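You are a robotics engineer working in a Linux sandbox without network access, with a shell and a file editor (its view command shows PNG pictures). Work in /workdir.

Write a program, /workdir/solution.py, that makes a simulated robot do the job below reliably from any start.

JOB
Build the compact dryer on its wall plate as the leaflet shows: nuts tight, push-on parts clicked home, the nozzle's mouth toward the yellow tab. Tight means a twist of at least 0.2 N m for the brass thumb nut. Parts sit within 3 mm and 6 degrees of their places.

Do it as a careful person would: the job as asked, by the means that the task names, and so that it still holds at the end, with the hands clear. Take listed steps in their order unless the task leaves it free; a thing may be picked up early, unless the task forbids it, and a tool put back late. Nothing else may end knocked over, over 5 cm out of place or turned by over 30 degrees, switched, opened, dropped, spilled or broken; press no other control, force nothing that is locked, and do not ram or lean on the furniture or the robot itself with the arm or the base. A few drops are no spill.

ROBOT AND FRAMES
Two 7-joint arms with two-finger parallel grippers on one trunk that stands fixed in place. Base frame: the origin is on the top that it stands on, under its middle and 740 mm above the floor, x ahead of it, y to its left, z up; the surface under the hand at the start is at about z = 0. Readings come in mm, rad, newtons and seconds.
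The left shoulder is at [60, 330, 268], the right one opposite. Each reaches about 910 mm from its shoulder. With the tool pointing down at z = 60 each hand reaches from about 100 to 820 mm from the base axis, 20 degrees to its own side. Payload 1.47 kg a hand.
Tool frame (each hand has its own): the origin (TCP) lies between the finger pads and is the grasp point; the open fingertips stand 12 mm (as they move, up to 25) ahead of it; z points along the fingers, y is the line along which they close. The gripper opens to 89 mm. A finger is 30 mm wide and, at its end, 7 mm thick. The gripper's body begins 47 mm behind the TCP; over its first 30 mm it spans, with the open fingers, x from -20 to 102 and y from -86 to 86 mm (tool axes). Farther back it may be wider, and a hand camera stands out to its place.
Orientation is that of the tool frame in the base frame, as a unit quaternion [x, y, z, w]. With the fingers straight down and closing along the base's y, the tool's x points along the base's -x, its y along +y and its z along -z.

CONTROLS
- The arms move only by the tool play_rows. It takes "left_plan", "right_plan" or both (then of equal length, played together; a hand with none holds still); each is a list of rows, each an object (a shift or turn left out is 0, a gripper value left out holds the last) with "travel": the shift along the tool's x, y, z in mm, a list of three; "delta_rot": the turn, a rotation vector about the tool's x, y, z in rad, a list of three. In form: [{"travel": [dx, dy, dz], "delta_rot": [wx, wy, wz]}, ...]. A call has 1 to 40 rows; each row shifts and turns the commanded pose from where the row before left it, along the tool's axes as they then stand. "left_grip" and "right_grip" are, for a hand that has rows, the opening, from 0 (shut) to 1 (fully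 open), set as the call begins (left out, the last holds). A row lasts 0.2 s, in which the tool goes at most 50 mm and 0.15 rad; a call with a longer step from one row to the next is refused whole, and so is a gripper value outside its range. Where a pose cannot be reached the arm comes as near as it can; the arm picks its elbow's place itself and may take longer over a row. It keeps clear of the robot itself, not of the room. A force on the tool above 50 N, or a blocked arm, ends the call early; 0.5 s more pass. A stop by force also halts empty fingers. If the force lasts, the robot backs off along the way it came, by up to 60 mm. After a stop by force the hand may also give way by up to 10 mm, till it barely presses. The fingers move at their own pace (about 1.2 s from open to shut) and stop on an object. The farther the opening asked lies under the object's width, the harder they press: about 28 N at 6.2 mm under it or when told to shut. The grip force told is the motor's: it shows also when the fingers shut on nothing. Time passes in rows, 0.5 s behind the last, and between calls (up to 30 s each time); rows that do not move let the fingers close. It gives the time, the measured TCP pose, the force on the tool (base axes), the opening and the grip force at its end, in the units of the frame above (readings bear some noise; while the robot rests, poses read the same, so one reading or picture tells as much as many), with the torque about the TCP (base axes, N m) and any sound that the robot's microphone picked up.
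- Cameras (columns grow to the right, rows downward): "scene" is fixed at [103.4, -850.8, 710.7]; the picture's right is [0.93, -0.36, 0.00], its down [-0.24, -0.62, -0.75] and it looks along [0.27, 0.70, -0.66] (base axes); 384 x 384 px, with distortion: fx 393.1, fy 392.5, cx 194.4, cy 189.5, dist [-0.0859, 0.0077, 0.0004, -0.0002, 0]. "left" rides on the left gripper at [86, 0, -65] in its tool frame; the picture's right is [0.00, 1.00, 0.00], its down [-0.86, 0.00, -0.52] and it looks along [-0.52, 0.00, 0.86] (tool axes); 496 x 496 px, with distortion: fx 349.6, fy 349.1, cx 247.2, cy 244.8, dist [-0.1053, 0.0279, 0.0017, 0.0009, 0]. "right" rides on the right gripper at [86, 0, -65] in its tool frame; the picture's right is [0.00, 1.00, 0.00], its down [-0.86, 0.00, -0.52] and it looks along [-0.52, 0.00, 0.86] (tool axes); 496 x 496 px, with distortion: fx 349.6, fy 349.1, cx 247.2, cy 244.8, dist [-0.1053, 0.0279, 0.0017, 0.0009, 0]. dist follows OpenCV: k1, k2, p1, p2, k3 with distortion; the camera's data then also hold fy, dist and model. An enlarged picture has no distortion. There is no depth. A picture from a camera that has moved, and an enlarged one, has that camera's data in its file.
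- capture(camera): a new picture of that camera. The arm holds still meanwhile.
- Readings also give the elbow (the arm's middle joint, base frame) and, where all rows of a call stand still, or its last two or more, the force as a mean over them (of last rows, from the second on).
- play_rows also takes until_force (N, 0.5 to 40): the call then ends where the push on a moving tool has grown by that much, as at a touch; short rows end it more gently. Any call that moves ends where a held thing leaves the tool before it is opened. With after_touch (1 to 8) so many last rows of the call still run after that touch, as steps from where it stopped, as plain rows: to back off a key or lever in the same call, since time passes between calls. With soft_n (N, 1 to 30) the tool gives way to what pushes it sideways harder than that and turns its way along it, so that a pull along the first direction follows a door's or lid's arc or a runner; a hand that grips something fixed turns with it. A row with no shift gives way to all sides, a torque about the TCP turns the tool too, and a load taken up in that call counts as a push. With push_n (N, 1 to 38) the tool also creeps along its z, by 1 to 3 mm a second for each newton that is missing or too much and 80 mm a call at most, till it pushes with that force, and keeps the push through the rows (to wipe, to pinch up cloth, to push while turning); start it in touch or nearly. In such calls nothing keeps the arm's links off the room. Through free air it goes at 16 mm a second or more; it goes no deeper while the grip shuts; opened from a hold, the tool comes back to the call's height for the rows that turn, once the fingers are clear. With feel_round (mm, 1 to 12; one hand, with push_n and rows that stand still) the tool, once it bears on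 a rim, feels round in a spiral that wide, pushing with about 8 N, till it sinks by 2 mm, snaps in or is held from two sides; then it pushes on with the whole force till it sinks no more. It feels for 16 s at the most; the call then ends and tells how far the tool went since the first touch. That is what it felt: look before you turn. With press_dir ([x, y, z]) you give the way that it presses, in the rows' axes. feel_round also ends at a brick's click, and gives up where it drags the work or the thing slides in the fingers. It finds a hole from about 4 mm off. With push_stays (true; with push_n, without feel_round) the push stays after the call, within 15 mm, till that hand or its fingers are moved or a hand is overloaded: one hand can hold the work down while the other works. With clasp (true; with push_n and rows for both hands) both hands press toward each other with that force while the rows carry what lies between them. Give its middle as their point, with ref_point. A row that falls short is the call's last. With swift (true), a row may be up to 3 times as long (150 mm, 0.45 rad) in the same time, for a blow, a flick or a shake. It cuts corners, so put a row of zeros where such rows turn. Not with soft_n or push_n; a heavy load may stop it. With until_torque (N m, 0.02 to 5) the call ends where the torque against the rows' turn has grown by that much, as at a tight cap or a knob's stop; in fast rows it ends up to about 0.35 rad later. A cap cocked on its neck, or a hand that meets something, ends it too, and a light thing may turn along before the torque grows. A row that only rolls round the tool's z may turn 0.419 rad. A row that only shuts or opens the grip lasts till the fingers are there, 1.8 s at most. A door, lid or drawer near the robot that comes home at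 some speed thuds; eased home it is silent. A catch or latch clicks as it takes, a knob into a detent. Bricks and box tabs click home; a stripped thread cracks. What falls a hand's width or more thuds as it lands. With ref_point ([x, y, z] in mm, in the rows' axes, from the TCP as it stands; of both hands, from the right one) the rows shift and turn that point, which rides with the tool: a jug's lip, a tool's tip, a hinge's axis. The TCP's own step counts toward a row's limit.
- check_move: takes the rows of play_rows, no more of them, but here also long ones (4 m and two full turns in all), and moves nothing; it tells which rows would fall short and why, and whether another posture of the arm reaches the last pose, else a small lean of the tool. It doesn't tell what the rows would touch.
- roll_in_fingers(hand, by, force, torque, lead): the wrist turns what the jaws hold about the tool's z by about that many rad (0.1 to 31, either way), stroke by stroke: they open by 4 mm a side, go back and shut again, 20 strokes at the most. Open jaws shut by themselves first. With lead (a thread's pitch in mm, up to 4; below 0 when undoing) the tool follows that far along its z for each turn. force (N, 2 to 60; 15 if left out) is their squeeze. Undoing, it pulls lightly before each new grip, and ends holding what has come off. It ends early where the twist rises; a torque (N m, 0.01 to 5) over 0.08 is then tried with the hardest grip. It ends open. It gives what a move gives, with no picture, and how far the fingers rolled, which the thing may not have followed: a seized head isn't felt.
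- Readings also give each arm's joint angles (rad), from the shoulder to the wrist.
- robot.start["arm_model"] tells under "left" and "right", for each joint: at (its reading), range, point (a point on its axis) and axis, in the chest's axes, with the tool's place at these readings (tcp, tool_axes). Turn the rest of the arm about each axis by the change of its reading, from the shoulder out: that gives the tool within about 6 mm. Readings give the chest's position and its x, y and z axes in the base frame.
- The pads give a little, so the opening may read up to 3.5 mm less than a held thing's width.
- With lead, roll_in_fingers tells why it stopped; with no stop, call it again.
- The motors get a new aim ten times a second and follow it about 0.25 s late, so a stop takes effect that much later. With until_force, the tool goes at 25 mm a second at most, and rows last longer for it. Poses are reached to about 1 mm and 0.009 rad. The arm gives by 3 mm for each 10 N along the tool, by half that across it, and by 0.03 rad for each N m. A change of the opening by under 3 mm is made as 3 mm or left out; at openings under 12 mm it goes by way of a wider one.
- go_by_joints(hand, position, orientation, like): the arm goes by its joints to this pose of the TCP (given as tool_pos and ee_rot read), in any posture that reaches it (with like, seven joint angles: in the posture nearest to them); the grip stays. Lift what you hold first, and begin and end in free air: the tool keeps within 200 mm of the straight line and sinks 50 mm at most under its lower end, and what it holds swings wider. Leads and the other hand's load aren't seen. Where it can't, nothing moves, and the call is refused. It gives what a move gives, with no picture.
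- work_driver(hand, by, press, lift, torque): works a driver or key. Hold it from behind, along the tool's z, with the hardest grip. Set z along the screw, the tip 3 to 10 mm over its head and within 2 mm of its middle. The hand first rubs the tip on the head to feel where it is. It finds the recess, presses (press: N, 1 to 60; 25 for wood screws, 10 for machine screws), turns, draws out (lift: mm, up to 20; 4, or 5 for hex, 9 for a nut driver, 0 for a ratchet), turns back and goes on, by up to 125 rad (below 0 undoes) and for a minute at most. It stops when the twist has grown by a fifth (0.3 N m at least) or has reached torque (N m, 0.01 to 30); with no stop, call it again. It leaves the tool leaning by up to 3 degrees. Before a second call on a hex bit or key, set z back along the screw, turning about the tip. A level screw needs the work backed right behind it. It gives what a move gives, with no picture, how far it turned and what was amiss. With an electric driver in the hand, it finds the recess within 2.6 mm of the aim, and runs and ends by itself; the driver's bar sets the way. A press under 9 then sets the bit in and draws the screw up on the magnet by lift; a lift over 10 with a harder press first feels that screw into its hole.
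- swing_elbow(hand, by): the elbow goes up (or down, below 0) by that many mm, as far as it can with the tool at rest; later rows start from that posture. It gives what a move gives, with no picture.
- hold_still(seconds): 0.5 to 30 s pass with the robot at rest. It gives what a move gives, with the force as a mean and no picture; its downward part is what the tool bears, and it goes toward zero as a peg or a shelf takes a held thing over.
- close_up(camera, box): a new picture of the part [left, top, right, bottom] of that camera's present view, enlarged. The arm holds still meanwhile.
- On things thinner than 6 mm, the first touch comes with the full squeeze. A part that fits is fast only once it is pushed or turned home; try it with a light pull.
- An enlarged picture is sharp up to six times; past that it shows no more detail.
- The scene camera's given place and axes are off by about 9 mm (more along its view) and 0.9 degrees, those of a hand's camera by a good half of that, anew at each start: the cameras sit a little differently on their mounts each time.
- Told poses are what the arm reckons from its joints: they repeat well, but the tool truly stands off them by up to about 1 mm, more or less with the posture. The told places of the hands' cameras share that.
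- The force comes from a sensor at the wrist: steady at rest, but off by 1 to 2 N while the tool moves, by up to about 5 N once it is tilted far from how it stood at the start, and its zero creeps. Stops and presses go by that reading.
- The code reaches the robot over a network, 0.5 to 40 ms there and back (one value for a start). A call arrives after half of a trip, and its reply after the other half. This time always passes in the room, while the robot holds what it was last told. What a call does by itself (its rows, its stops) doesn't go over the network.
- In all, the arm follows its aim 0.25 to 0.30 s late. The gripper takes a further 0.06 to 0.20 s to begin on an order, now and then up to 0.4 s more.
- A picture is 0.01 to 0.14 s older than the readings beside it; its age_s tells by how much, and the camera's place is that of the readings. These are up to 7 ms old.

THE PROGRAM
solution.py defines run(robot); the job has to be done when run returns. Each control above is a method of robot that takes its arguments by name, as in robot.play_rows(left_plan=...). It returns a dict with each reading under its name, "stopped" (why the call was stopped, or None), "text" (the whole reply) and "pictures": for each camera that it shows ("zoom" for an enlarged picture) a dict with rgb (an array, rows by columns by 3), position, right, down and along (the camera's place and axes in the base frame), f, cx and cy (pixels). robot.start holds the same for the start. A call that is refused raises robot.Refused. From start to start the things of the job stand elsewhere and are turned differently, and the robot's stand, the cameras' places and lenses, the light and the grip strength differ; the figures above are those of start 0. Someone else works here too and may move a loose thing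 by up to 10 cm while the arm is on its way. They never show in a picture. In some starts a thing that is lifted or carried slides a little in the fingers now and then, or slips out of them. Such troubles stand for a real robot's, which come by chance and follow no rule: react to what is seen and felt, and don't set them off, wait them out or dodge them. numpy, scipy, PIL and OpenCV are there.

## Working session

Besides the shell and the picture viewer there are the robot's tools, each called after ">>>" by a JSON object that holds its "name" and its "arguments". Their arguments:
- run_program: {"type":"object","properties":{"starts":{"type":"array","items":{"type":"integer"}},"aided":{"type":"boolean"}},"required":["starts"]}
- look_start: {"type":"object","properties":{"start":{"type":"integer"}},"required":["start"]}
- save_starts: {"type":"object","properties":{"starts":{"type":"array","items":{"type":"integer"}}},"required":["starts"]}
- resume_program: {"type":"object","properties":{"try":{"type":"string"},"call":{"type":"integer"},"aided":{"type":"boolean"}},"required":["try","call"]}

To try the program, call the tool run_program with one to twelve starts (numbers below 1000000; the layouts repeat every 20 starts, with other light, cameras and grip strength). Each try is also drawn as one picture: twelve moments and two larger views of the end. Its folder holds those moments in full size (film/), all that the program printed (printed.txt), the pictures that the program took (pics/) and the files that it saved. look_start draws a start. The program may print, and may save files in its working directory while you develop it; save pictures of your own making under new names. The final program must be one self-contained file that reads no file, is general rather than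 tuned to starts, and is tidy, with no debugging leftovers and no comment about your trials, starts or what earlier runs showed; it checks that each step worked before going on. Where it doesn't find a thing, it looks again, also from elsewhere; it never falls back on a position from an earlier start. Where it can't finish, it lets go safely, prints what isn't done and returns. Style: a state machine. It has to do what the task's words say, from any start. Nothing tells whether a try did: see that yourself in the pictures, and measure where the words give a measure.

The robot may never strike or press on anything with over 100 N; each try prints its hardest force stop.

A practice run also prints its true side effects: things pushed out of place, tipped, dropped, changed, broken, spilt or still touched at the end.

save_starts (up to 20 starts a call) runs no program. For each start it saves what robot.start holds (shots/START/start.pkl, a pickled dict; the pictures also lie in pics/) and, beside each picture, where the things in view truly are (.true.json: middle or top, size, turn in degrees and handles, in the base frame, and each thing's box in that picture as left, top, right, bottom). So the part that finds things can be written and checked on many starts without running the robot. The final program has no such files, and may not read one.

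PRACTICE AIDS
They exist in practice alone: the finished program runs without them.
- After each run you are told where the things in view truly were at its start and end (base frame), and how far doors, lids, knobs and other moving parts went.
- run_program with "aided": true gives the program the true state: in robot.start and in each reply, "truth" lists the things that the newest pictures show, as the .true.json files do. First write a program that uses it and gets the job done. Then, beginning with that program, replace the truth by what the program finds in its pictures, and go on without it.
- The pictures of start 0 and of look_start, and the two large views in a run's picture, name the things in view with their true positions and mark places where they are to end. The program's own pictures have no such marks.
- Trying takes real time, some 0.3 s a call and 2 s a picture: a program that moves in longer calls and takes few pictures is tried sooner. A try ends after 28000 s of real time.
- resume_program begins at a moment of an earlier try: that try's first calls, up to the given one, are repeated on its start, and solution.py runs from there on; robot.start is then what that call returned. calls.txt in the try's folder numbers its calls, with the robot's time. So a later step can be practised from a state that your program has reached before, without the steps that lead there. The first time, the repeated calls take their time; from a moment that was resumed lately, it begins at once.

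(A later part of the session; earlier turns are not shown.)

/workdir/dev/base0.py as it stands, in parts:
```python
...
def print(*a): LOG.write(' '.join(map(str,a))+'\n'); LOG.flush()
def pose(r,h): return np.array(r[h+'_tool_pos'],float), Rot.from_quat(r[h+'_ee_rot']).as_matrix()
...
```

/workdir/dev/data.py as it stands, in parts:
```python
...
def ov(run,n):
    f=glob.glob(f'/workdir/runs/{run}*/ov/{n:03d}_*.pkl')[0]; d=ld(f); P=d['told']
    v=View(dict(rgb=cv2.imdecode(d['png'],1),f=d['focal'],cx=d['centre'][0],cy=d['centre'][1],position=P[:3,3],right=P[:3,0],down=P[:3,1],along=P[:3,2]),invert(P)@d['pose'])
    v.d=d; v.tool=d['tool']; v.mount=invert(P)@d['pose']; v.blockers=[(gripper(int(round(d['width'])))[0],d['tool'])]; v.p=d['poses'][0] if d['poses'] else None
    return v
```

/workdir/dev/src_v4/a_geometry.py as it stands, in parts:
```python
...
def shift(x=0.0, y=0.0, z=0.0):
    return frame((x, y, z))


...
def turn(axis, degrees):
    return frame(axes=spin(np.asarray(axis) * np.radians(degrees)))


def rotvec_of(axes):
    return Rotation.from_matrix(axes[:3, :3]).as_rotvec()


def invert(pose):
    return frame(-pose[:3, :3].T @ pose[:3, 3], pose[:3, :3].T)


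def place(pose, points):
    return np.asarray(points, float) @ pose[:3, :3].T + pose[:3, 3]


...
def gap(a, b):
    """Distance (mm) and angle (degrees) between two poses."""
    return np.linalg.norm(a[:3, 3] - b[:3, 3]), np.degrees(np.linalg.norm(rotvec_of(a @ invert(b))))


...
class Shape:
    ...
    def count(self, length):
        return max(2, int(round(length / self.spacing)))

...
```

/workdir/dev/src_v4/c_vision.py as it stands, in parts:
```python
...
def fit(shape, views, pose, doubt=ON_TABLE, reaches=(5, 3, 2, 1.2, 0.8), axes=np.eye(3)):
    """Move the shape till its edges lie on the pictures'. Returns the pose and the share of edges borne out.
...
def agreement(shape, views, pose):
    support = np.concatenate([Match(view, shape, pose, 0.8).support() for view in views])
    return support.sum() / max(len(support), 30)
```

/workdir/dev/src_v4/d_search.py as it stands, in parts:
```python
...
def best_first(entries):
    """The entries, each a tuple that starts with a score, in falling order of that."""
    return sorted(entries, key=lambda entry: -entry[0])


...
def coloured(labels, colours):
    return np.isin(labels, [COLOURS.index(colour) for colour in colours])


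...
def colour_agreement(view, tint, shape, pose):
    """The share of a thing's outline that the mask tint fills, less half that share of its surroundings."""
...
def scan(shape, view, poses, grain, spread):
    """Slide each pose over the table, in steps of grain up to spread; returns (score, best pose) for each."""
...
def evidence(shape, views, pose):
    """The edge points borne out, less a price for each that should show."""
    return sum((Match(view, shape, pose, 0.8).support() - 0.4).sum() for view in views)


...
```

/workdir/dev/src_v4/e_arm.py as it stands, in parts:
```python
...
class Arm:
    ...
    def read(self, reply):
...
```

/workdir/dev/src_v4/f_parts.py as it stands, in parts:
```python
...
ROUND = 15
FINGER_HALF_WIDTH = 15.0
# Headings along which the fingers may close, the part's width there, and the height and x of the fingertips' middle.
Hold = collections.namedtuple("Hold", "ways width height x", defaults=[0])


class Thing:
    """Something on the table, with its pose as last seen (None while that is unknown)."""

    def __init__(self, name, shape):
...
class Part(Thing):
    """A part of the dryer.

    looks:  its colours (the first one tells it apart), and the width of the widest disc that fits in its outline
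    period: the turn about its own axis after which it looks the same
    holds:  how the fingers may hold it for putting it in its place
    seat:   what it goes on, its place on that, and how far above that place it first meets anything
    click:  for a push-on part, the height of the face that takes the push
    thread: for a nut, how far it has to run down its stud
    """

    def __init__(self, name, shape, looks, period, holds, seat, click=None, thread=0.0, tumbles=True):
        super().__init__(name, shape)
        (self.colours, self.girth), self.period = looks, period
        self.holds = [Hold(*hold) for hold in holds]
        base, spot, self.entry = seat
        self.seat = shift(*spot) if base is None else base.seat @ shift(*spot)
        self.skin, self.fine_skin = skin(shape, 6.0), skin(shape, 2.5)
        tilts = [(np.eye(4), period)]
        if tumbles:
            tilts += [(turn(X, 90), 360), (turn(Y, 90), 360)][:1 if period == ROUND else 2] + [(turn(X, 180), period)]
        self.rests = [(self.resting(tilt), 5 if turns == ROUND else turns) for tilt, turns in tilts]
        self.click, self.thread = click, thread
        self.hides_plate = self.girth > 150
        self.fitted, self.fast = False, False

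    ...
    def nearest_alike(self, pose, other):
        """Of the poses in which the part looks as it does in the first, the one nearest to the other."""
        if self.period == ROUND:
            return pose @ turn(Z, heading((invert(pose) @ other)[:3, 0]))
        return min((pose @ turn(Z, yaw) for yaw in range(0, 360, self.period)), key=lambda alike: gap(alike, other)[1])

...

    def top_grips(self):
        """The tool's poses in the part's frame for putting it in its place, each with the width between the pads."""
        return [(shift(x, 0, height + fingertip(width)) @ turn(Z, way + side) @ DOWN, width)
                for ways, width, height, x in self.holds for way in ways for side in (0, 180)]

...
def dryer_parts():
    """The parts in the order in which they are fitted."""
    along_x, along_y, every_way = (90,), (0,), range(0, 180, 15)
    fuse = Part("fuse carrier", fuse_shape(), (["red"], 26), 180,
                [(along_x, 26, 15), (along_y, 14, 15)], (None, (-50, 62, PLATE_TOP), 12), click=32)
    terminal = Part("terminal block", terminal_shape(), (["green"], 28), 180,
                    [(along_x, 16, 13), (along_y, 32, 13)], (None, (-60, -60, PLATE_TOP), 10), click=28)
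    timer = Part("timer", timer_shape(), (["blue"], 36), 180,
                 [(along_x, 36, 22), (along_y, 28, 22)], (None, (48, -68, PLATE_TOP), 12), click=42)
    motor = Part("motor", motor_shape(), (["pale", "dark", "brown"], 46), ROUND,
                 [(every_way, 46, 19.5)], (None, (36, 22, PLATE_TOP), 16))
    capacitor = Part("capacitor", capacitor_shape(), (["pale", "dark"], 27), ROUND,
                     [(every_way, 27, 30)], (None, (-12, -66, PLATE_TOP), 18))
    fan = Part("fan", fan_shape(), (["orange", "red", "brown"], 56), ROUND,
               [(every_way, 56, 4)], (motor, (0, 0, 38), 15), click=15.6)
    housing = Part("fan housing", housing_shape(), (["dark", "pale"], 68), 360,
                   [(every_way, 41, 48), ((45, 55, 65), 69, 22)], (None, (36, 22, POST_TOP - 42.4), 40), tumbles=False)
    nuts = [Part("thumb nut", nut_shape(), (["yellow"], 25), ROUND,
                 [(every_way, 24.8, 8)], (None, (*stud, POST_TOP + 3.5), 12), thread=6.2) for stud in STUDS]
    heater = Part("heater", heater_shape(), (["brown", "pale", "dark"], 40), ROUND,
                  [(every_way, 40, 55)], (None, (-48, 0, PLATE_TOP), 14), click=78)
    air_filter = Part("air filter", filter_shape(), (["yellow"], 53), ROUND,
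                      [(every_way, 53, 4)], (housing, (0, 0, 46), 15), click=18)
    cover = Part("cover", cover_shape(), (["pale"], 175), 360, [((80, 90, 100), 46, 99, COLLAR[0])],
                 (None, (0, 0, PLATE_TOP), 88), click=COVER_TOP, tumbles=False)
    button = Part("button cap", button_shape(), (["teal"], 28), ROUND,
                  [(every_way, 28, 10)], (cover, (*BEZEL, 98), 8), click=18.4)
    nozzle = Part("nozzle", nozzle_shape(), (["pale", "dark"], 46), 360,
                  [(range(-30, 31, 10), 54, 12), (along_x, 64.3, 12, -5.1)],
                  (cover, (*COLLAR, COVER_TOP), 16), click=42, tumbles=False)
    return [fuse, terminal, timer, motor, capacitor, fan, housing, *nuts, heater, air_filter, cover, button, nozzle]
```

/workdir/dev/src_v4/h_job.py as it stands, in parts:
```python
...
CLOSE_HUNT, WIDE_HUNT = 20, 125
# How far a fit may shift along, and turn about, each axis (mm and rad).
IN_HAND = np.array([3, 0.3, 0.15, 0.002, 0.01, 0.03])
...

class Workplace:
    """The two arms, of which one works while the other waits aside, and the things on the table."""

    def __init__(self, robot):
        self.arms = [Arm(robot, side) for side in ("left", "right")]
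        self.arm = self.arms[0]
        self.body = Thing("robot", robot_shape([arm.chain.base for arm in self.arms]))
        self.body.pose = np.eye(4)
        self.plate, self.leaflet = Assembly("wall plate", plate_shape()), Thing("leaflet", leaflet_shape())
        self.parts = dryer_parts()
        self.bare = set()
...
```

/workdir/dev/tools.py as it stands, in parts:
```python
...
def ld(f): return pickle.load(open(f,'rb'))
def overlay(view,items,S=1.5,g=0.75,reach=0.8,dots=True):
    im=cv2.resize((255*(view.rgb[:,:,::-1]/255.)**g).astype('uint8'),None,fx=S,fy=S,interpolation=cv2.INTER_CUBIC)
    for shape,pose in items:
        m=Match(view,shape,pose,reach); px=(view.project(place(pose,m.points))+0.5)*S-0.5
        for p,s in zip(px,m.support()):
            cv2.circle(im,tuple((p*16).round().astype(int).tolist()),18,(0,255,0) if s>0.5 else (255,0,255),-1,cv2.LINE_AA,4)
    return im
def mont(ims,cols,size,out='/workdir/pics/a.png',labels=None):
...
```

```bash
cd /workdir && for r in runs/02[3-5]*; do grep -A1 "^hold firm" $r/log.txt | grep -v "^--" | paste - - | awk -v r=$r '{print r, $0}'; done | sed 's/  */ /g' | awk '{ if ($4<0.68) print }' | cut -c1-200
```

```text
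runs/023_start22 hold firm 0.62 [ 0.98 -0.14 -0.19] [0.02 0.49 0.15]	hold loose 0.79 [ 1. -0.08 -0.37] [0.55 0.26 2.71]
runs/023_start22 hold firm 0.64 [ 0.13 0.15 -0.18] [ 0.03 -0.08 0.38]	hold loose 0.64 [ 0.2 0.14 -0.26] [ 0.04 -0.11 0.43]
runs/023_start23 hold firm 0.67 [ 0.21 0.3 -0.04] [ 0.01 0.1 -0.63]	hold loose 0.66 [0.14 0.39 0.02] [-0.14 0.11 -0.98]
runs/023_start23 hold firm 0.67 [0.47 0.61 0.19] [ 0.03 0.27 -0.1 ]	hold loose 0.67 [0.41 0.62 0.28] [ 0.01 0.26 -0.11]
runs/023_start23 hold firm 0.66 [0.22 0.45 0.19] [-0.18 -0.28 -0.21]	hold loose 0.67 [0.22 0.53 0.24] [-0.3 -0.25 -0.22]
runs/023_start23 hold firm 0.63 [-0.01 0.14 -0.31] [ 0.08 -0.23 -0.07]	hold loose 0.64 [ 0.12 0.1 -0.42] [ 0.14 -0.18 -0.06]
runs/023_start23 hold firm 0.67 [ 0.36 0.3 -0.37] [-0.08 0.06 0.14]	hold loose 0.68 [ 0.41 0.32 -0.44] [-0.12 0.07 0.1 ]
runs/023_start24 hold firm 0.63 [-0.15 -0.27 -0.12] [-0. 0.06 -0.6 ]	hold loose 0.71 [ 0. -0.22 -0.26] [-0.8 0.07 -1. ]
runs/023_start24 hold firm 0.19 [ 0.46 0.01 -0. ] [-0. -0.01 -0.06]	hold loose 0.52 [-14.18 -0.07 -10.48] [ -0.07 -21.69 -0.39]
runs/023_start37 hold firm 0.65 [ 1.75 0.2 -0.04] [ 0. 1.07 -1. ]	hold loose 0.8 [ 0.73 -0.67 2.5 ] [ 0.28 4.83 -0.59]
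runs/024_start22 hold firm 0.44 [-0.74 0.52 0.04] [ 0.04 -0.14 -1. ]	hold loose 0.8 [-1.98 -0.05 13.5 ] [-0.04 18.62 -0.21]
runs/024_start22 hold firm 0.32 [-1.41 -0.02 -0.02] [-0.01 -0.03 -0.09]	hold loose 0.72 [ 0.07 -0.06 4.18] [-0.06 2.08 0.19]
runs/024_start26 hold firm 0.65 [ 0.4 0.75 -0.11] [0.04 0.05 0.36]	hold loose 0.68 [ 8.99 0.13 -6.48] [-0.34 1.77 -0.04]
runs/024_start26 hold firm 0.61 [ 0.78 0.52 -0.01] [ 0. 0.63 -0.03]	hold loose 0.8 [-0.63 0.64 1.93] [-0.27 1.1 -0.22]
runs/025_start43 hold firm 0.24 [-0.05 -0.06 0.09] [-0.01 -0.07 -0.46]	hold loose 0.66 [ 1.15 0.3 13.48] [0.12 1.19 0.14]
runs/025_start43 hold firm 0.66 [ 1.19 -0.27 -0.03] [-0.02 -0.4 -0.2 ]	hold loose 0.72 [-0.06 -0.42 0.82] [-0.31 -2.81 -0.46]
runs/025_start43 hold firm 0.24 [-0.54 0.04 0.14] [ 0.06 -0.31 0.19]	hold loose 0.3 [22.97 -0.1 -5.7 ] [-0.11 8.95 0.08]
runs/025_start58 hold firm 0.66 [0.23 0.39 0.16] [0.01 0.09 0.23]	hold loose 0.72 [0.03 0.59 0.39] [0.52 0.16 0.62]
runs/025_start58 hold firm 0.66 [-2.09 -0.14 -0.3 ] [-0. -1.3 0.05]	hold loose 0.91 [ 1.98 -0.22 -2.25] [ 0. -0.1 -0.04]
runs/025_start58 hold firm 0.45 [ 0.65 -0.21 0.02] [-0.11 -0.24 -0.01]	hold loose 0.9 [ 0. -0.07 6.2 ] [-0.43 -0.46 -2.14]
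```

```bash
cd /workdir && python3 - <<'EOF'
import re
p='src/f_parts.py'; s=open(p).read()
s=s.replace('''    looks:  its colours (the first one tells it apart), and the width of the widest disc that fits in its outline
''','''    looks:  its colours (the first one tells it apart), the width of the widest disc that fits in its outline, and
            the share of its edges that a picture usually shows
''')
s=s.replace("(self.colours, self.girth), self.period = looks, period","(self.colours, self.girth, self.clarity), self.period = looks, period")
for old,c in [('(["red"], 26)',.9),('(["green"], 28)',.85),('(["blue"], 36)',.82),('(["pale", "dark", "brown"], 46)',.78),('(["pale", "dark"], 27)',.82),
  ('(["orange", "red", "brown"], 56)',.72),('(["dark", "pale"], 68)',.7),('(["yellow"], 25)',.85),('(["brown", "pale", "dark"], 40)',.75),('(["yellow"], 53)',.72),
  ('(["pale"], 175)',.68),('(["teal"], 28)',.82),('(["pale", "dark"], 46)',.62)]:
    assert s.count(old)==1,old
    s=s.replace(old,old[:-1]+f", {c})")
s=s.replace('''    def top_grips(self):''','''    def belief(self, view, pose, agreed):
        """How well the picture bears out that the part is at this pose, its edges agreeing that well; 1 is usual."""
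        tinted = colour_agreement(view, coloured(view.colours(), self.colours), self.shape, pose)
        log("shows", self.name, agreed / self.clarity + 0.3 * (tinted - 0.7), agreed, tinted, place(pose, self.centre), pose[2, 2])  #DEV
        return agreed / self.clarity + 0.3 * (tinted - 0.7)

    def in_fingers(self, view, tool, held):
        """Its pose in the fingers of a tool, from a picture and that pose as last known, and its edges' agreement."""
        shape, start, axes = self.shape, tool @ held, tool[:3, :3]
        firm, agreed = fit(shape, [view], start, IN_HAND, (3, 2, 1.2, 0.8, 0.6), axes)
        loose, better = fit(shape, [view], start, SLIPPED, (5, 3, 2, 1.2, 0.8, 0.6), axes)
        if max(agreed, better) < 0.9 * self.clarity:
            pads, rolls = tool @ shift(z=12), np.arange(-10, 11, 2) if self.period == 360 else [0]
            slides = [pads @ shift(z=z) @ turn(Y, tilt) @ turn(Z, roll) @ invert(pads) @ start
                      for z in range(-4, 13, 2 if len(rolls) == 1 else 4) for tilt in range(-21, 22, 3) for roll in rolls]
            fits = [fit(shape, [view], slide, SLIPPED, (2.5, 1.5, 1.2, 0.8, 0.6), axes)
                    for _, slide in best_first(scan(shape, view, slides, 0.8, 7))[:10]]
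            loose, better = max([(loose, better), *fits], key=lambda entry: evidence(shape, [view], entry[0]))
        for tag, p, a in (("firm", firm, agreed), ("loose", loose, better)):  #DEV
            log("hold", tag, a, (invert(tool) @ p)[:3, 3] - held[:3, 3], np.degrees(rotvec_of(invert(tool) @ p @ invert(held))))  #DEV
        distance, angle = gap(firm, loose)
        if better > agreed + 0.08 and (distance > 2 or angle > 2):
            log("SLIPPED")  #DEV
            return invert(tool) @ loose, better
        return invert(tool) @ firm, agreed

    def top_grips(self):''')
s=s.replace('''FINGER_HALF_WIDTH = 15.0
''','''FINGER_HALF_WIDTH = 15.0
# How far a fit may shift along, and turn about, each axis (mm and rad).
IN_HAND = np.array([3, 0.3, 0.15, 0.002, 0.01, 0.03])
SLIPPED = np.array([4, 0.5, 4, 0.01, 0.2, 0.1])
NEARBY = np.array([2, 2, 1, 0.001, 0.001, 0.02])
ASKEW = np.array([2, 2, 1.5, 0.04, 0.04, 0.04])
SEATED = np.array([0.7, 0.7, 2, 0.01, 0.01, 0.03])
''')
open(p,'w').write(s)
p='src/h_job.py'; s=open(p).read()
a=s.index("# How far a fit may shift along"); b=s.index("\n\nclass Workplace")
s=s[:a]+s[b:]
open(p,'w').write(s)
EOF
cat > dev/t_hold.py <<'EOF'
exec(open('/workdir/dev/data.py').read())
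import time
def log(*a): pass
parts={p.name:p for p in dryer_parts()}
mode=sys.argv[1]; rng=np.random.default_rng(1); ims=[]; labels=[]
for run in sys.argv[2:]:
  for r in sorted(glob.glob(f'/workdir/runs/{run}*')):
    r=os.path.basename(r)
    for f in sorted(glob.glob(f'/workdir/runs/{r}/ov/*_hold.pkl')):
        n=int(os.path.basename(f)[:3]); v=ov(r,n); part=parts[v.d['part']]; held=v.d['held']; tool=v.tool
        a0=agreement(part.shape,[v],tool@held); ref=invert(tool)@v.p; aref=agreement(part.shape,[v],v.p)
        if mode=='real':
            if gap(ref,held)[0]<1.5 and aref>0.85*part.clarity: continue
            t0=time.time(); h,a=part.in_fingers(v,tool,held)
            c=lambda h: place(h,part.centre)
            print(r,n,part.name,f'old {aref:.2f} new {a:.2f} ({a/part.clarity:.2f})',c(h)-c(held),np.degrees(rotvec_of(h@invert(held))),'vs old',np.round(gap(h,ref),1),f'{time.time()-t0:.1f}s',flush=True)
            if a<0.85*part.clarity or gap(h,ref)[0]>1.5: ims.append(overlay(v,[(part.shape,tool@h)],1)); labels.append(f'{r[4:]} {n}')
        else:
            if aref<0.85*part.clarity or (os.environ.get('P') and os.environ['P'] not in part.name): continue
            pads=shift(z=12); d=rng.normal(size=2); d*=rng.uniform(2,6)/np.linalg.norm(d); ty=rng.uniform(-12,12); tz=rng.uniform(-7,7)*(part.period==360)
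            prior=invert(pads@shift(d[0],0,abs(d[1]))@turn(Y,ty)@turn(Z,tz)@invert(pads))@ref
            t0=time.time(); h,a=part.in_fingers(v,tool,prior); h=part.nearest_alike(h,ref)
            e=gap(h,ref); print(r,n,part.name,f'ref {aref:.2f} new {a:.2f} ({a/part.clarity:.2f}) err {e[0]:.1f} {e[1]:.1f}','BAD' if e[0]>1.5 or e[1]>2.5 else '',f'{time.time()-t0:.1f}s',flush=True)
if ims: mont(ims[:12],4,330,labels=labels)
EOF
python3 dev/t_hold.py real 023 024 025
```

```text
023_start22 28 fuse carrier old 0.74 new 0.74 (0.82) [ 0.41  0.43 -0.14] [0.03 0.41 0.41] vs old [0. 0.] 0.2s
023_start22 39 terminal block old 0.69 new 0.77 (0.91) [ 0.85 -0.11 -0.7 ] [ 0.35 -2.33  0.19] vs old [0.8 2.2] 0.0s
023_start23 23 fuse carrier old 0.75 new 0.75 (0.84) [-0.02 -0.02 -0.16] [ 0.    0.63 -0.26] vs old [0. 0.] 0.2s
023_start23 49 timer old 0.67 new 0.67 (0.82) [ 0.17  0.3  -0.04] [ 0.01  0.1  -0.63] vs old [0. 0.] 0.2s
023_start24 43 timer old 0.63 new 0.63 (0.77) [-0.17 -0.27 -0.12] [-0.    0.06 -0.6 ] vs old [0. 0.] 0.2s
023_start24 107 thumb nut old 0.52 new 0.19 (0.22) [0.46 0.   0.  ] [-0.   -0.01 -0.06] vs old [18.  21.7] 0.2s
023_start37 32 fuse carrier old 0.80 new 0.82 (0.91) [ 0.58 -0.79  2.39] [ 0.72  4.82 -0.11] vs old [0.2 0.7] 0.2s
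023_start37 36 fuse carrier old 0.70 new 0.70 (0.78) [-0.49 -0.24 -0.25] [-0.02  0.42  0.05] vs old [0. 0.] 0.0s
024_start22 26 fuse carrier old 0.87 new 0.87 (0.96) [-1.29 -0.53 -0.12] [0.01 0.09 0.38] vs old [0. 0.] 0.0s
024_start22 32 fuse carrier old 0.80 new 0.80 (0.89) [ 1.8  -0.1   9.79] [ 0.   18.61 -0.12] vs old [0.1 0.1] 0.2s
024_start22 36 fuse carrier old 0.73 new 0.73 (0.81) [ 1.    0.37 -0.1 ] [0.03 0.14 0.21] vs old [0. 0.] 0.2s
024_start22 45 terminal block old 0.94 new 0.94 (1.11) [-0.63 -0.47  1.51] [-0.26  2.62 -0.25] vs old [0.1 0.3] 0.0s
024_start22 47 terminal block old 0.72 new 0.72 (0.84) [-0.6  -0.02  4.32] [-0.2   2.01  0.02] vs old [0.2 0.2] 0.2s
024_start22 50 terminal block old 0.71 new 0.71 (0.83) [-0.23  0.23  0.  ] [ 0.02 -0.15 -0.  ] vs old [0. 0.] 0.0s
024_start26 25 fuse carrier old 0.92 new 0.92 (1.02) [-1.75  0.07 -0.21] [-0.02  0.08  0.97] vs old [0. 0.] 0.0s
024_start26 27 fuse carrier old 0.65 new 0.65 (0.73) [ 0.39  0.76 -0.11] [0.04 0.05 0.36] vs old [0. 0.] 0.2s
024_start26 41 terminal block old 0.80 new 0.82 (0.97) [-0.69  0.71  2.16] [0.01 1.1  0.05] vs old [0.1 0.4] 0.0s
024_start26 43 terminal block old 0.88 new 0.88 (1.04) [-1.31  1.21 -0.11] [ 0.08 -0.31  1.5 ] vs old [0. 0.] 0.0s
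024_start26 45 terminal block old 0.70 new 0.70 (0.82) [-0.59  0.22  0.12] [0.   0.1  1.22] vs old [0. 0.] 0.2s
024_start26 48 terminal block old 0.70 new 0.70 (0.82) [-0.19 -0.17  0.06] [ 0.01  0.02 -0.11] vs old [0. 0.] 0.2s
024_start26 60 timer old 0.86 new 0.86 (1.05) [-1.43 -0.68 -0.3 ] [-0.1   0.13  0.09] vs old [0. 0.] 0.0s
024_start26 147 fan housing old 0.71 new 0.71 (1.01) [1.24 0.36 0.59] [0.11 2.07 0.07] vs old [0. 0.] 0.1s
025_start43 24 fuse carrier old 0.84 new 0.84 (0.93) [-1.56  0.12  0.02] [ 0.04 -0.41  0.17] vs old [0. 0.] 0.0s
025_start43 26 fuse carrier old 0.71 new 0.71 (0.78) [ 0.65  0.17 -0.09] [0.02 0.25 0.05] vs old [0. 0.] 0.0s
025_start43 38 terminal block old 0.72 new 0.72 (0.85) [ 0.66 -0.29 -0.02] [-0.04  0.3   0.04] vs old [0. 0.] 0.2s
025_start43 44 timer old 0.66 new 0.66 (0.80) [ 1.23  0.3  13.41] [0.13 1.19 0.15] vs old [0. 0.] 0.2s
025_start43 46 timer old 0.66 new 0.66 (0.80) [ 1.31 -0.23 -0.11] [-0.02 -0.4  -0.2 ] vs old [0. 0.] 0.2s
025_start43 94 thumb nut old 0.90 new 0.90 (1.05) [-1.17  0.95 -0.11] [ 0.02 -0.42  1.47] vs old [0. 0.] 0.0s
025_start43 102 air filter old 0.79 new 0.79 (1.10) [-1.29  0.7   0.39] [-0.04 -0.53 -0.08] vs old [0. 0.] 0.0s
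025_start43 129 cover old 0.24 new 0.81 (1.20) [3.32 2.28 5.43] [-0.93 -2.1   4.83] vs old [6.3 5.1] 1.0s
025_start44 44 timer old 0.69 new 0.69 (0.84) [0.02 0.23 0.05] [-0.03  0.02  0.12] vs old [0. 0.] 0.2s
025_start45 35 terminal block old 0.68 new 0.68 (0.80) [0.14 0.   0.15] [0.03 0.29 0.99] vs old [0. 0.] 0.2s
025_start45 37 terminal block old 0.93 new 0.93 (1.09) [-1.61  0.65 -0.14] [0.03 0.13 0.2 ] vs old [0. 0.] 0.0s
025_start48 21 fuse carrier old 0.90 new 0.90 (1.00) [-0.24  0.34  2.31] [0.23 4.54 0.32] vs old [0.  0.1] 0.0s
025_start58 51 timer old 0.66 new 0.66 (0.80) [0.2  0.39 0.16] [0.01 0.09 0.23] vs old [0. 0.] 0.2s
025_start58 63 capacitor old 0.91 new 0.91 (1.11) [ 2.01 -0.21 -2.27] [ 0.   -0.09 -0.05] vs old [0. 0.] 0.0s
025_start58 65 capacitor old 0.90 new 0.90 (1.10) [ 0.25 -0.27  6.17] [-0.44 -0.46 -0.13] vs old [0.1 2. ] 0.3s
```

View /workdir/pics/a.png

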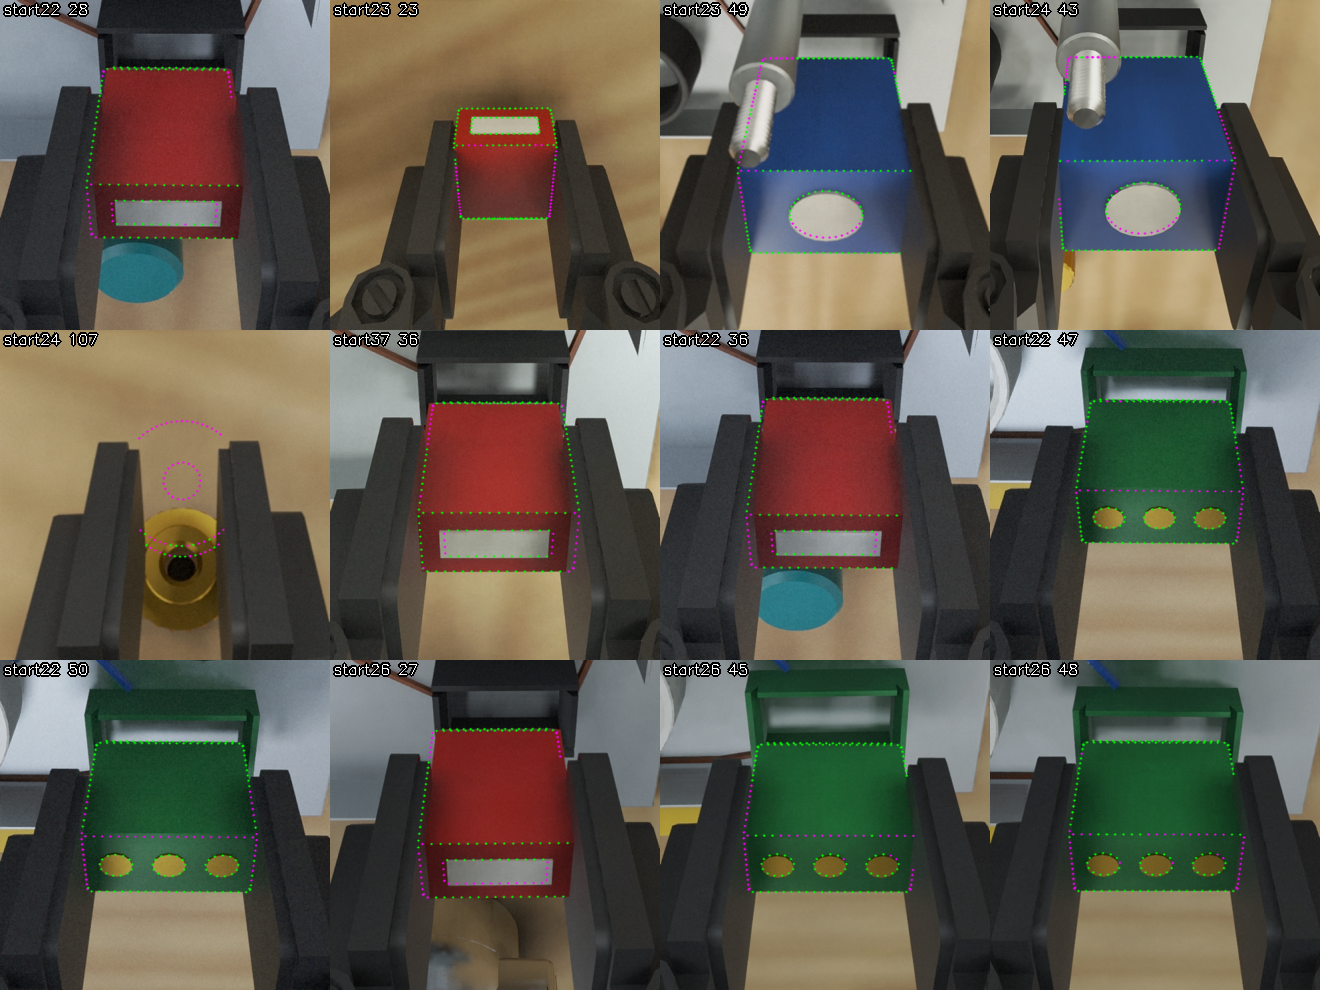

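```bash
cd /workdir && grep -n -B12 -A8 "ov107" runs/023_start24/log.txt | cut -c1-200; grep -n -B16 -A3 "ov044" runs/025_start43/log.txt | cut -c1-200
```

```text
1045-STATE carry thumb nut
1046-  #529 t796.2 play l plan=10 [239.8, -74.6, 94.4] F [0.6, 2.0, -1.2] w 22.8 e482 J[ 0.3  0.6  0.8  1.8 -0.1  1.3 -0.3] 
1047-  miss [-0.09  0.07  0.46] [-0.03  0.05  0.16]
1048-  #530 t798.8 play l plan=10 [218.1, -86.8, 93.3] F [1.8, 1.5, -0.3] w 22.3 e455 J[-0.1  0.8  1.1  2.  -0.1  1.1 -1.1] 
1049-  miss [ 0.04 -0.55  1.16] [-0.29  0.2  -0.19]
1050-  #531 t801.3 play l plan=10 [200.0, -95.1, 43.9] F [2.5, 1.8, -0.2] w 22.3 e358 J[-0.2  1.2  1.2  2.1 -0.2  0.9 -1.8] 
1051-  miss [-0.07 -0.43  0.19] [-0.   -0.03 -0.08]
1052-  #532 t803.6 swin l by=129.32 [200.4, -94.8, 44.2] F [2.9, 1.8, 0.2] w 14.9 e483 
1053-STATE set_down thumb nut
1054-hold firm 0.19 [ 0.46  0.01 -0.  ] [-0.   -0.01 -0.06]
1055-hold loose 0.52 [-14.18  -0.07 -10.48] [ -0.07 -21.69  -0.39]
1056-SLIPPED
1057:  ov107
1058-SETBACK the thumb nut has slipped out of the fingers wall 516 cpu 70
1059-STATE recover thumb nut
1060-  #534 t805.1 play l plan=2 grip=0.14 [200.3, -94.7, 44.1] F [2.9, 1.7, 0.2] w 14.9 e482 
1061-STATE back_off thumb nut
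1062-  #535 t806.7 play l plan=2 grip=0.57 [200.3, -94.7, 44.0] F [2.7, 1.9, 0.2] w 50.9 e482 
1063-  #536 t807.8 play l plan=3 [252.4, -80.9, 81.4] F [3.1, 1.8, -0.1] w 50.9 e488 
1064-STATE survey thumb nut
1065-  #538 t811.3 play l plan=14 [457.9, 129.9, 202.0] F [1.9, 0.2, 0.9] w 50.9 e551 
435-  ov043
436-STATE grasp timer
437-  #251 t363.8 play r plan=1 grip=0.76 [127.3, -6.3, 68.3] F [-0.2, 0.0, -0.4] w 67.9 e563 J[ 0.4 -0.1  0.8  2.6  0.5  0.8  0.7] 
438-  miss [0.45 0.25 0.24] [0.03 0.06 0.02]
439-  #252 t366.6 play r plan=11 until_force=6 [113.9, -7.3, 31.6] F [-0.5, 0.0, -0.1] w 67.9 e557 J[0.4 0.1 0.9 2.6 0.5 0.6 0.8] 
440-grasp off 0.86 [0.05 0.1  0.3 ]
441-  #254 t368.3 play r plan=2 grip=0.34 [113.9, -7.5, 31.7] F [-0.2, -0.2, 0.3] w 41.9 e557 J[0.4 0.1 0.9 2.6 0.5 0.6 0.8] 
442-STATE carry timer
443-  #256 t370.9 play r plan=10 [261.5, -70.5, 93.9] F [-0.3, 0.0, -0.4] w 41.9 e564 
444-  miss [ 0.43 -0.61  1.17] [-0.09 -0.31 -0.21]
445-  #257 t373.3 play r plan=9 [362.6, -194.8, 46.8] F [-0.3, -0.3, -0.1] w 41.9 e553 
446-  miss [0.53 0.99 1.09] [-0.11 -0.2   0.15]
447-STATE set_down timer
448-hold firm 0.24 [-0.05 -0.06  0.09] [-0.01 -0.07 -0.46]
449-hold loose 0.66 [ 1.15  0.3  13.48] [0.12 1.19 0.14]
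450-SLIPPED
451:  ov044
452-  #259 t374.8 play r plan=1 [364.1, -191.5, 49.6] F [-0.4, -0.3, -0.1] w 41.9 e552 
453-  miss [0.54 0.46 0.03] [ 0.19 -0.06 -0.04]
454-  #260 t376.3 play r plan=10 until_force=2.5 [364.3, -191.5, 46.6] F [-0.3, -0.3, 0.7] w 41.9 e551 stopped in row 5 (right hand): FORCE
```

```bash
cd /workdir && sed -i 's/for z in range(-4, 13, 2 if len(rolls) == 1 else 4)/for z in range(-4, 17, 2 if len(rolls) == 1 else 4)/' src/f_parts.py && python3 dev/t_hold.py fake 023_start22 025 > /tmp/o.txt; wc -l /tmp/o.txt; grep BAD /tmp/o.txt
```

```text
130 /tmp/o.txt
023_start22 24 fuse carrier ref 0.87 new 0.83 (0.93) err 2.8 7.0 BAD 0.2s
023_start22 26 fuse carrier ref 0.89 new 0.90 (1.00) err 5.6 9.7 BAD 0.2s
023_start22 118 nozzle ref 0.71 new 0.78 (1.25) err 0.1 4.3 BAD 0.6s
023_start22 121 nozzle ref 0.64 new 0.71 (1.14) err 0.1 4.1 BAD 0.7s
025_start43 24 fuse carrier ref 0.84 new 0.85 (0.94) err 1.6 0.5 BAD 0.0s
025_start43 36 terminal block ref 0.81 new 0.87 (1.02) err 6.3 11.4 BAD 0.2s
025_start43 96 thumb nut ref 0.92 new 0.81 (0.96) err 2.0 1.3 BAD 0.0s
025_start44 21 fuse carrier ref 0.85 new 0.89 (0.99) err 6.8 10.8 BAD 0.2s
025_start44 39 timer ref 0.87 new 0.91 (1.11) err 2.5 3.3 BAD 0.0s
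025_start44 90 heater ref 0.94 new 0.92 (1.23) err 2.2 1.6 BAD 0.2s
025_start45 39 terminal block ref 0.75 new 0.75 (0.88) err 1.0 3.4 BAD 0.2s
025_start45 89 thumb nut ref 0.91 new 0.82 (0.97) err 1.7 6.0 BAD 0.0s
025_start45 99 heater ref 0.94 new 0.76 (1.01) err 9.6 7.4 BAD 0.2s
025_start45 125 nozzle ref 0.78 new 0.62 (1.00) err 0.3 3.1 BAD 0.0s
025_start48 29 terminal block ref 0.83 new 0.85 (1.00) err 7.1 12.1 BAD 0.2s
025_start48 83 heater ref 0.95 new 0.90 (1.19) err 4.6 3.7 BAD 0.2s
025_start48 122 nozzle ref 0.70 new 0.68 (1.10) err 0.2 4.1 BAD 0.0s
025_start58 43 terminal block ref 0.93 new 0.91 (1.07) err 4.0 7.6 BAD 0.2s
025_start58 63 capacitor ref 0.91 new 0.51 (0.63) err 5.9 7.8 BAD 0.2s
```

```bash
cd /workdir && python3 - <<'EOF'
p='src/f_parts.py'; s=open(p).read()
a=s.index("        loose, better = fit(shape, [view], start, SLIPPED"); b=s.index("        for tag, p, a in ((\"firm\"")
s=s[:a]+'''        pads, rolls = tool @ shift(z=12), range(-10, 11, 2) if self.period == 360 else [0]
        slides = [pads @ shift(z=z) @ turn(Y, tilt) @ turn(Z, roll) @ invert(pads) @ start
                  for z in range(-4, 17, 2) for tilt in range(-21, 22, 3) for roll in rolls]
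        guesses = [start] + [slide for _, slide in best_first(scan(shape, view, slides, 0.8, 7))[:16]]
        loose, better = max((fit(shape, [view], guess, SLIPPED, (3, 2, 1.2, 0.8, 0.6), axes) for guess in guesses),
                            key=lambda entry: evidence(shape, [view], entry[0]))
'''+s[b:]
open(p,'w').write(s)
EOF
python3 dev/t_hold.py fake 023_start22 025 > /tmp/o.txt & 
sed -i 's/if gap(ref,held)\[0\]<1.5 and aref>0.85\*part.clarity: continue/pass/; s/^            print(r,n,part.name,f.old/            if max(gap(h,ref))>1: print(r,n,part.name,f'"'"'old/; s/if a<0.85\*part.clarity or gap(h,ref)\[0\]>1.5:/if max(gap(h,ref))>1.5:/' dev/t_hold.py; python3 dev/t_hold.py real 023 024 025; wait; grep BAD /tmp/o.txt; grep cover /tmp/o.txt
```

```text
023_start22 39 terminal block old 0.69 new 0.78 (0.91) [ 0.89 -0.08 -0.73] [ 0.34 -2.33  0.13] vs old [0.8 2.2] 0.3s
023_start24 107 thumb nut old 0.52 new 0.40 (0.47) [-1.47 -0.85 -9.12] [ 0.01  2.21 -0.76] vs old [13.1 23.9] 0.3s
023_start37 44 terminal block old 0.73 new 0.92 (1.08) [-1.02 -1.14  2.66] [ 0.08  5.2  -0.09] vs old [2.  5.3] 0.3s
025_start43 44 timer old 0.66 new 0.88 (1.07) [-2.72 -0.51 17.11] [0.38 0.07 0.44] vs old [5.6 1.2] 0.3s
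025_start43 129 cover old 0.24 new 0.81 (1.19) [3.3  2.28 5.45] [-0.93 -2.11  4.84] vs old [6.3 5.1] 1.8s
025_start58 65 capacitor old 0.90 new 0.90 (1.10) [ 0.25 -0.27  6.18] [-0.44 -0.45 -0.13] vs old [0. 2.] 0.3s
023_start22 24 fuse carrier ref 0.87 new 0.83 (0.93) err 2.8 7.0 BAD 0.3s
023_start22 26 fuse carrier ref 0.89 new 0.90 (1.00) err 5.6 9.7 BAD 0.3s
023_start22 34 terminal block ref 0.92 new 0.92 (1.08) err 4.3 8.1 BAD 0.3s
023_start22 118 nozzle ref 0.71 new 0.78 (1.25) err 0.1 4.2 BAD 1.1s
023_start22 121 nozzle ref 0.64 new 0.71 (1.14) err 0.1 4.1 BAD 1.1s
025_start43 24 fuse carrier ref 0.84 new 0.85 (0.94) err 1.7 0.5 BAD 0.3s
025_start43 36 terminal block ref 0.81 new 0.87 (1.02) err 6.3 11.4 BAD 0.3s
025_start43 114 heater ref 0.93 new 0.91 (1.21) err 2.7 2.0 BAD 0.3s
025_start44 39 timer ref 0.87 new 0.91 (1.11) err 2.5 3.3 BAD 0.3s
025_start44 90 heater ref 0.94 new 0.92 (1.23) err 2.2 1.7 BAD 0.3s
025_start45 37 terminal block ref 0.93 new 0.86 (1.01) err 9.7 19.2 BAD 0.3s
025_start45 39 terminal block ref 0.75 new 0.72 (0.85) err 1.9 2.4 BAD 0.3s
025_start45 99 heater ref 0.94 new 0.75 (1.01) err 9.6 7.4 BAD 0.3s
025_start48 29 terminal block ref 0.83 new 0.85 (1.00) err 7.1 12.1 BAD 0.3s
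025_start48 83 heater ref 0.95 new 0.90 (1.19) err 4.6 3.7 BAD 0.3s
025_start58 43 terminal block ref 0.93 new 0.91 (1.07) err 4.0 7.6 BAD 0.3s
025_start58 63 capacitor ref 0.91 new 0.36 (0.44) err 5.6 8.6 BAD 0.2s
025_start58 104 heater ref 0.92 new 0.57 (0.76) err 25.6 20.8 BAD 0.3s
023_start22 104 cover ref 0.84 new 0.84 (1.23) err 0.0 0.0  1.9s
023_start22 105 cover ref 0.83 new 0.83 (1.22) err 0.0 0.0  1.8s
025_start44 105 cover ref 0.82 new 0.82 (1.21) err 0.1 0.0  1.8s
025_start45 116 cover ref 0.78 new 0.79 (1.16) err 0.1 0.1  1.8s
025_start48 97 cover ref 0.82 new 0.82 (1.21) err 0.1 0.0  1.8s
025_start48 98 cover ref 0.83 new 0.83 (1.22) err 0.1 0.0  1.8s
025_start58 119 cover ref 0.85 new 0.85 (1.25) err 0.0 0.0  1.8s
```

```bash
cd /workdir && python3 - <<'EOF'
s=open('dev/t_hold.py').read()
s=s.replace("""flush=True)
if ims:""","""flush=True)
            if e[0]>1.5 or e[1]>2.5: ims.append(overlay(v,[(part.shape,tool@h)],1)); labels.append(f'{r[4:]} {n} {e[0]:.0f} {e[1]:.0f}')
if ims:""").replace("mont(ims[:12],4,330","mont(ims[:20],5,280")
open('dev/t_hold.py','w').write(s)
EOF
python3 dev/t_hold.py fake 023_start22 025 > /tmp/o.txt
```

```text
(no output)
```

View /workdir/pics/a.png

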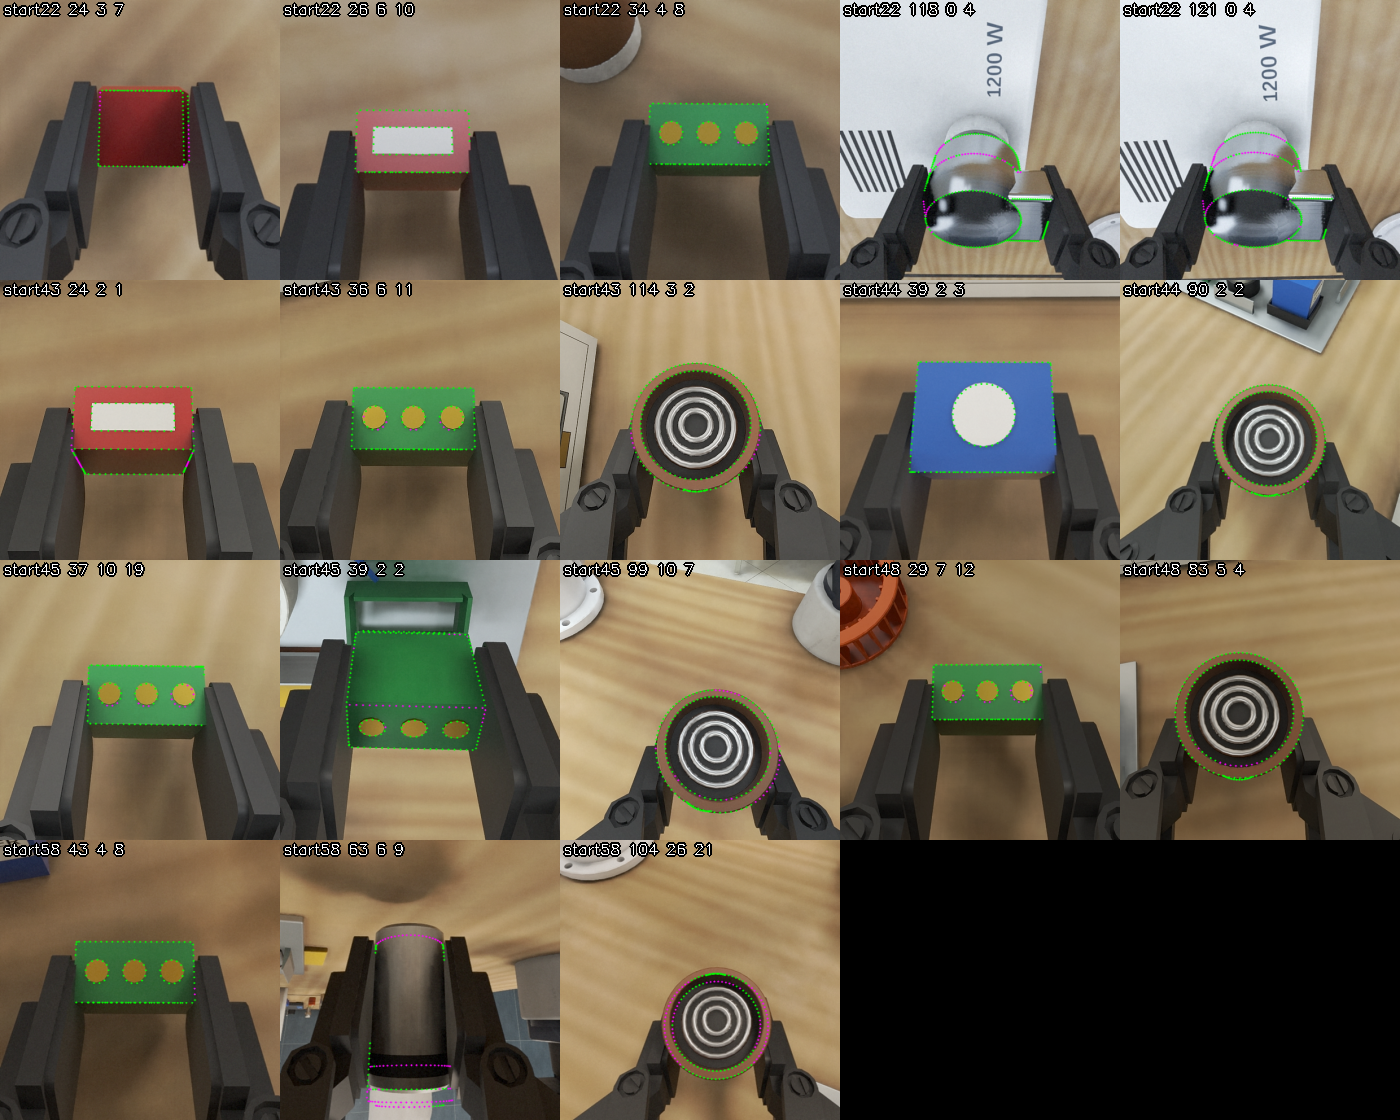

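```bash
cd /workdir && cat > /tmp/t.py <<'EOF'
exec(open('/workdir/dev/data.py').read())
def log(*a): pass
parts={p.name:p for p in dryer_parts()}; part=parts['nozzle']; ims=[]
for r in ['023_start22','025_start45','025_start48','025_start58']:
    fs=[f for f in sorted(glob.glob(f'/workdir/runs/{r}/ov/*_hold.pkl')) if ld(f)['part']=='nozzle']
    for f in fs:
        n=int(os.path.basename(f)[:3]); v=ov(r,n); out=[]
        for roll in range(-8,9,2):
            p,a=fit(part.shape,[v],v.p@turn(Z,roll),[3,1,1,.002,.02,1e-4],(2,1.2,.8,.6),v.tool[:3,:3]); out.append(a)
        print(r,n,round(v.d['width'],1),np.array(out))
    ims.append(overlay(v,[(part.shape,v.p)],1.5)[300:,150:600])
mont(ims,4,380)
EOF
python3 /tmp/t.py; for r in 023_start22 025_start45 025_start48 025_start58; do ls runs/$r | tr '\n' ' ' | cut -c1-300; break; done
```

```text
023_start22 114 54.0 [0.61 0.57 0.62 0.64 0.79 0.65 0.59 0.61 0.62]
023_start22 118 64.0 [0.65 0.69 0.77 0.7  0.7  0.67 0.64 0.65 0.63]
023_start22 121 64.0 [0.59 0.62 0.71 0.64 0.63 0.61 0.58 0.59 0.58]
025_start45 125 63.9 [0.68 0.67 0.67 0.7  0.78 0.73 0.71 0.68 0.68]
025_start45 128 63.9 [0.59 0.57 0.58 0.63 0.68 0.61 0.59 0.58 0.58]
025_start48 120 64.0 [0.62 0.63 0.66 0.66 0.75 0.7  0.64 0.61 0.62]
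025_start48 122 64.0 [0.58 0.61 0.59 0.62 0.7  0.64 0.68 0.61 0.58]
025_start58 141 54.0 [0.68 0.72 0.69 0.7  0.7  0.68 0.65 0.66 0.65]
025_start58 143 64.0 [0.64 0.63 0.65 0.76 0.7  0.69 0.65 0.63 0.62]
calls.txt ck_151.pkl ck_201.pkl ck_255.pkl ck_279.pkl ck_304.pkl ck_344.pkl ck_368.pkl ck_394.pkl ck_418.pkl ck_442.pkl ck_472.pkl ck_510.pkl ck_533.pkl ck_590.pkl ck_87.pkl film film.png log.txt ov pics printed.txt solution.py start.pkl 
```

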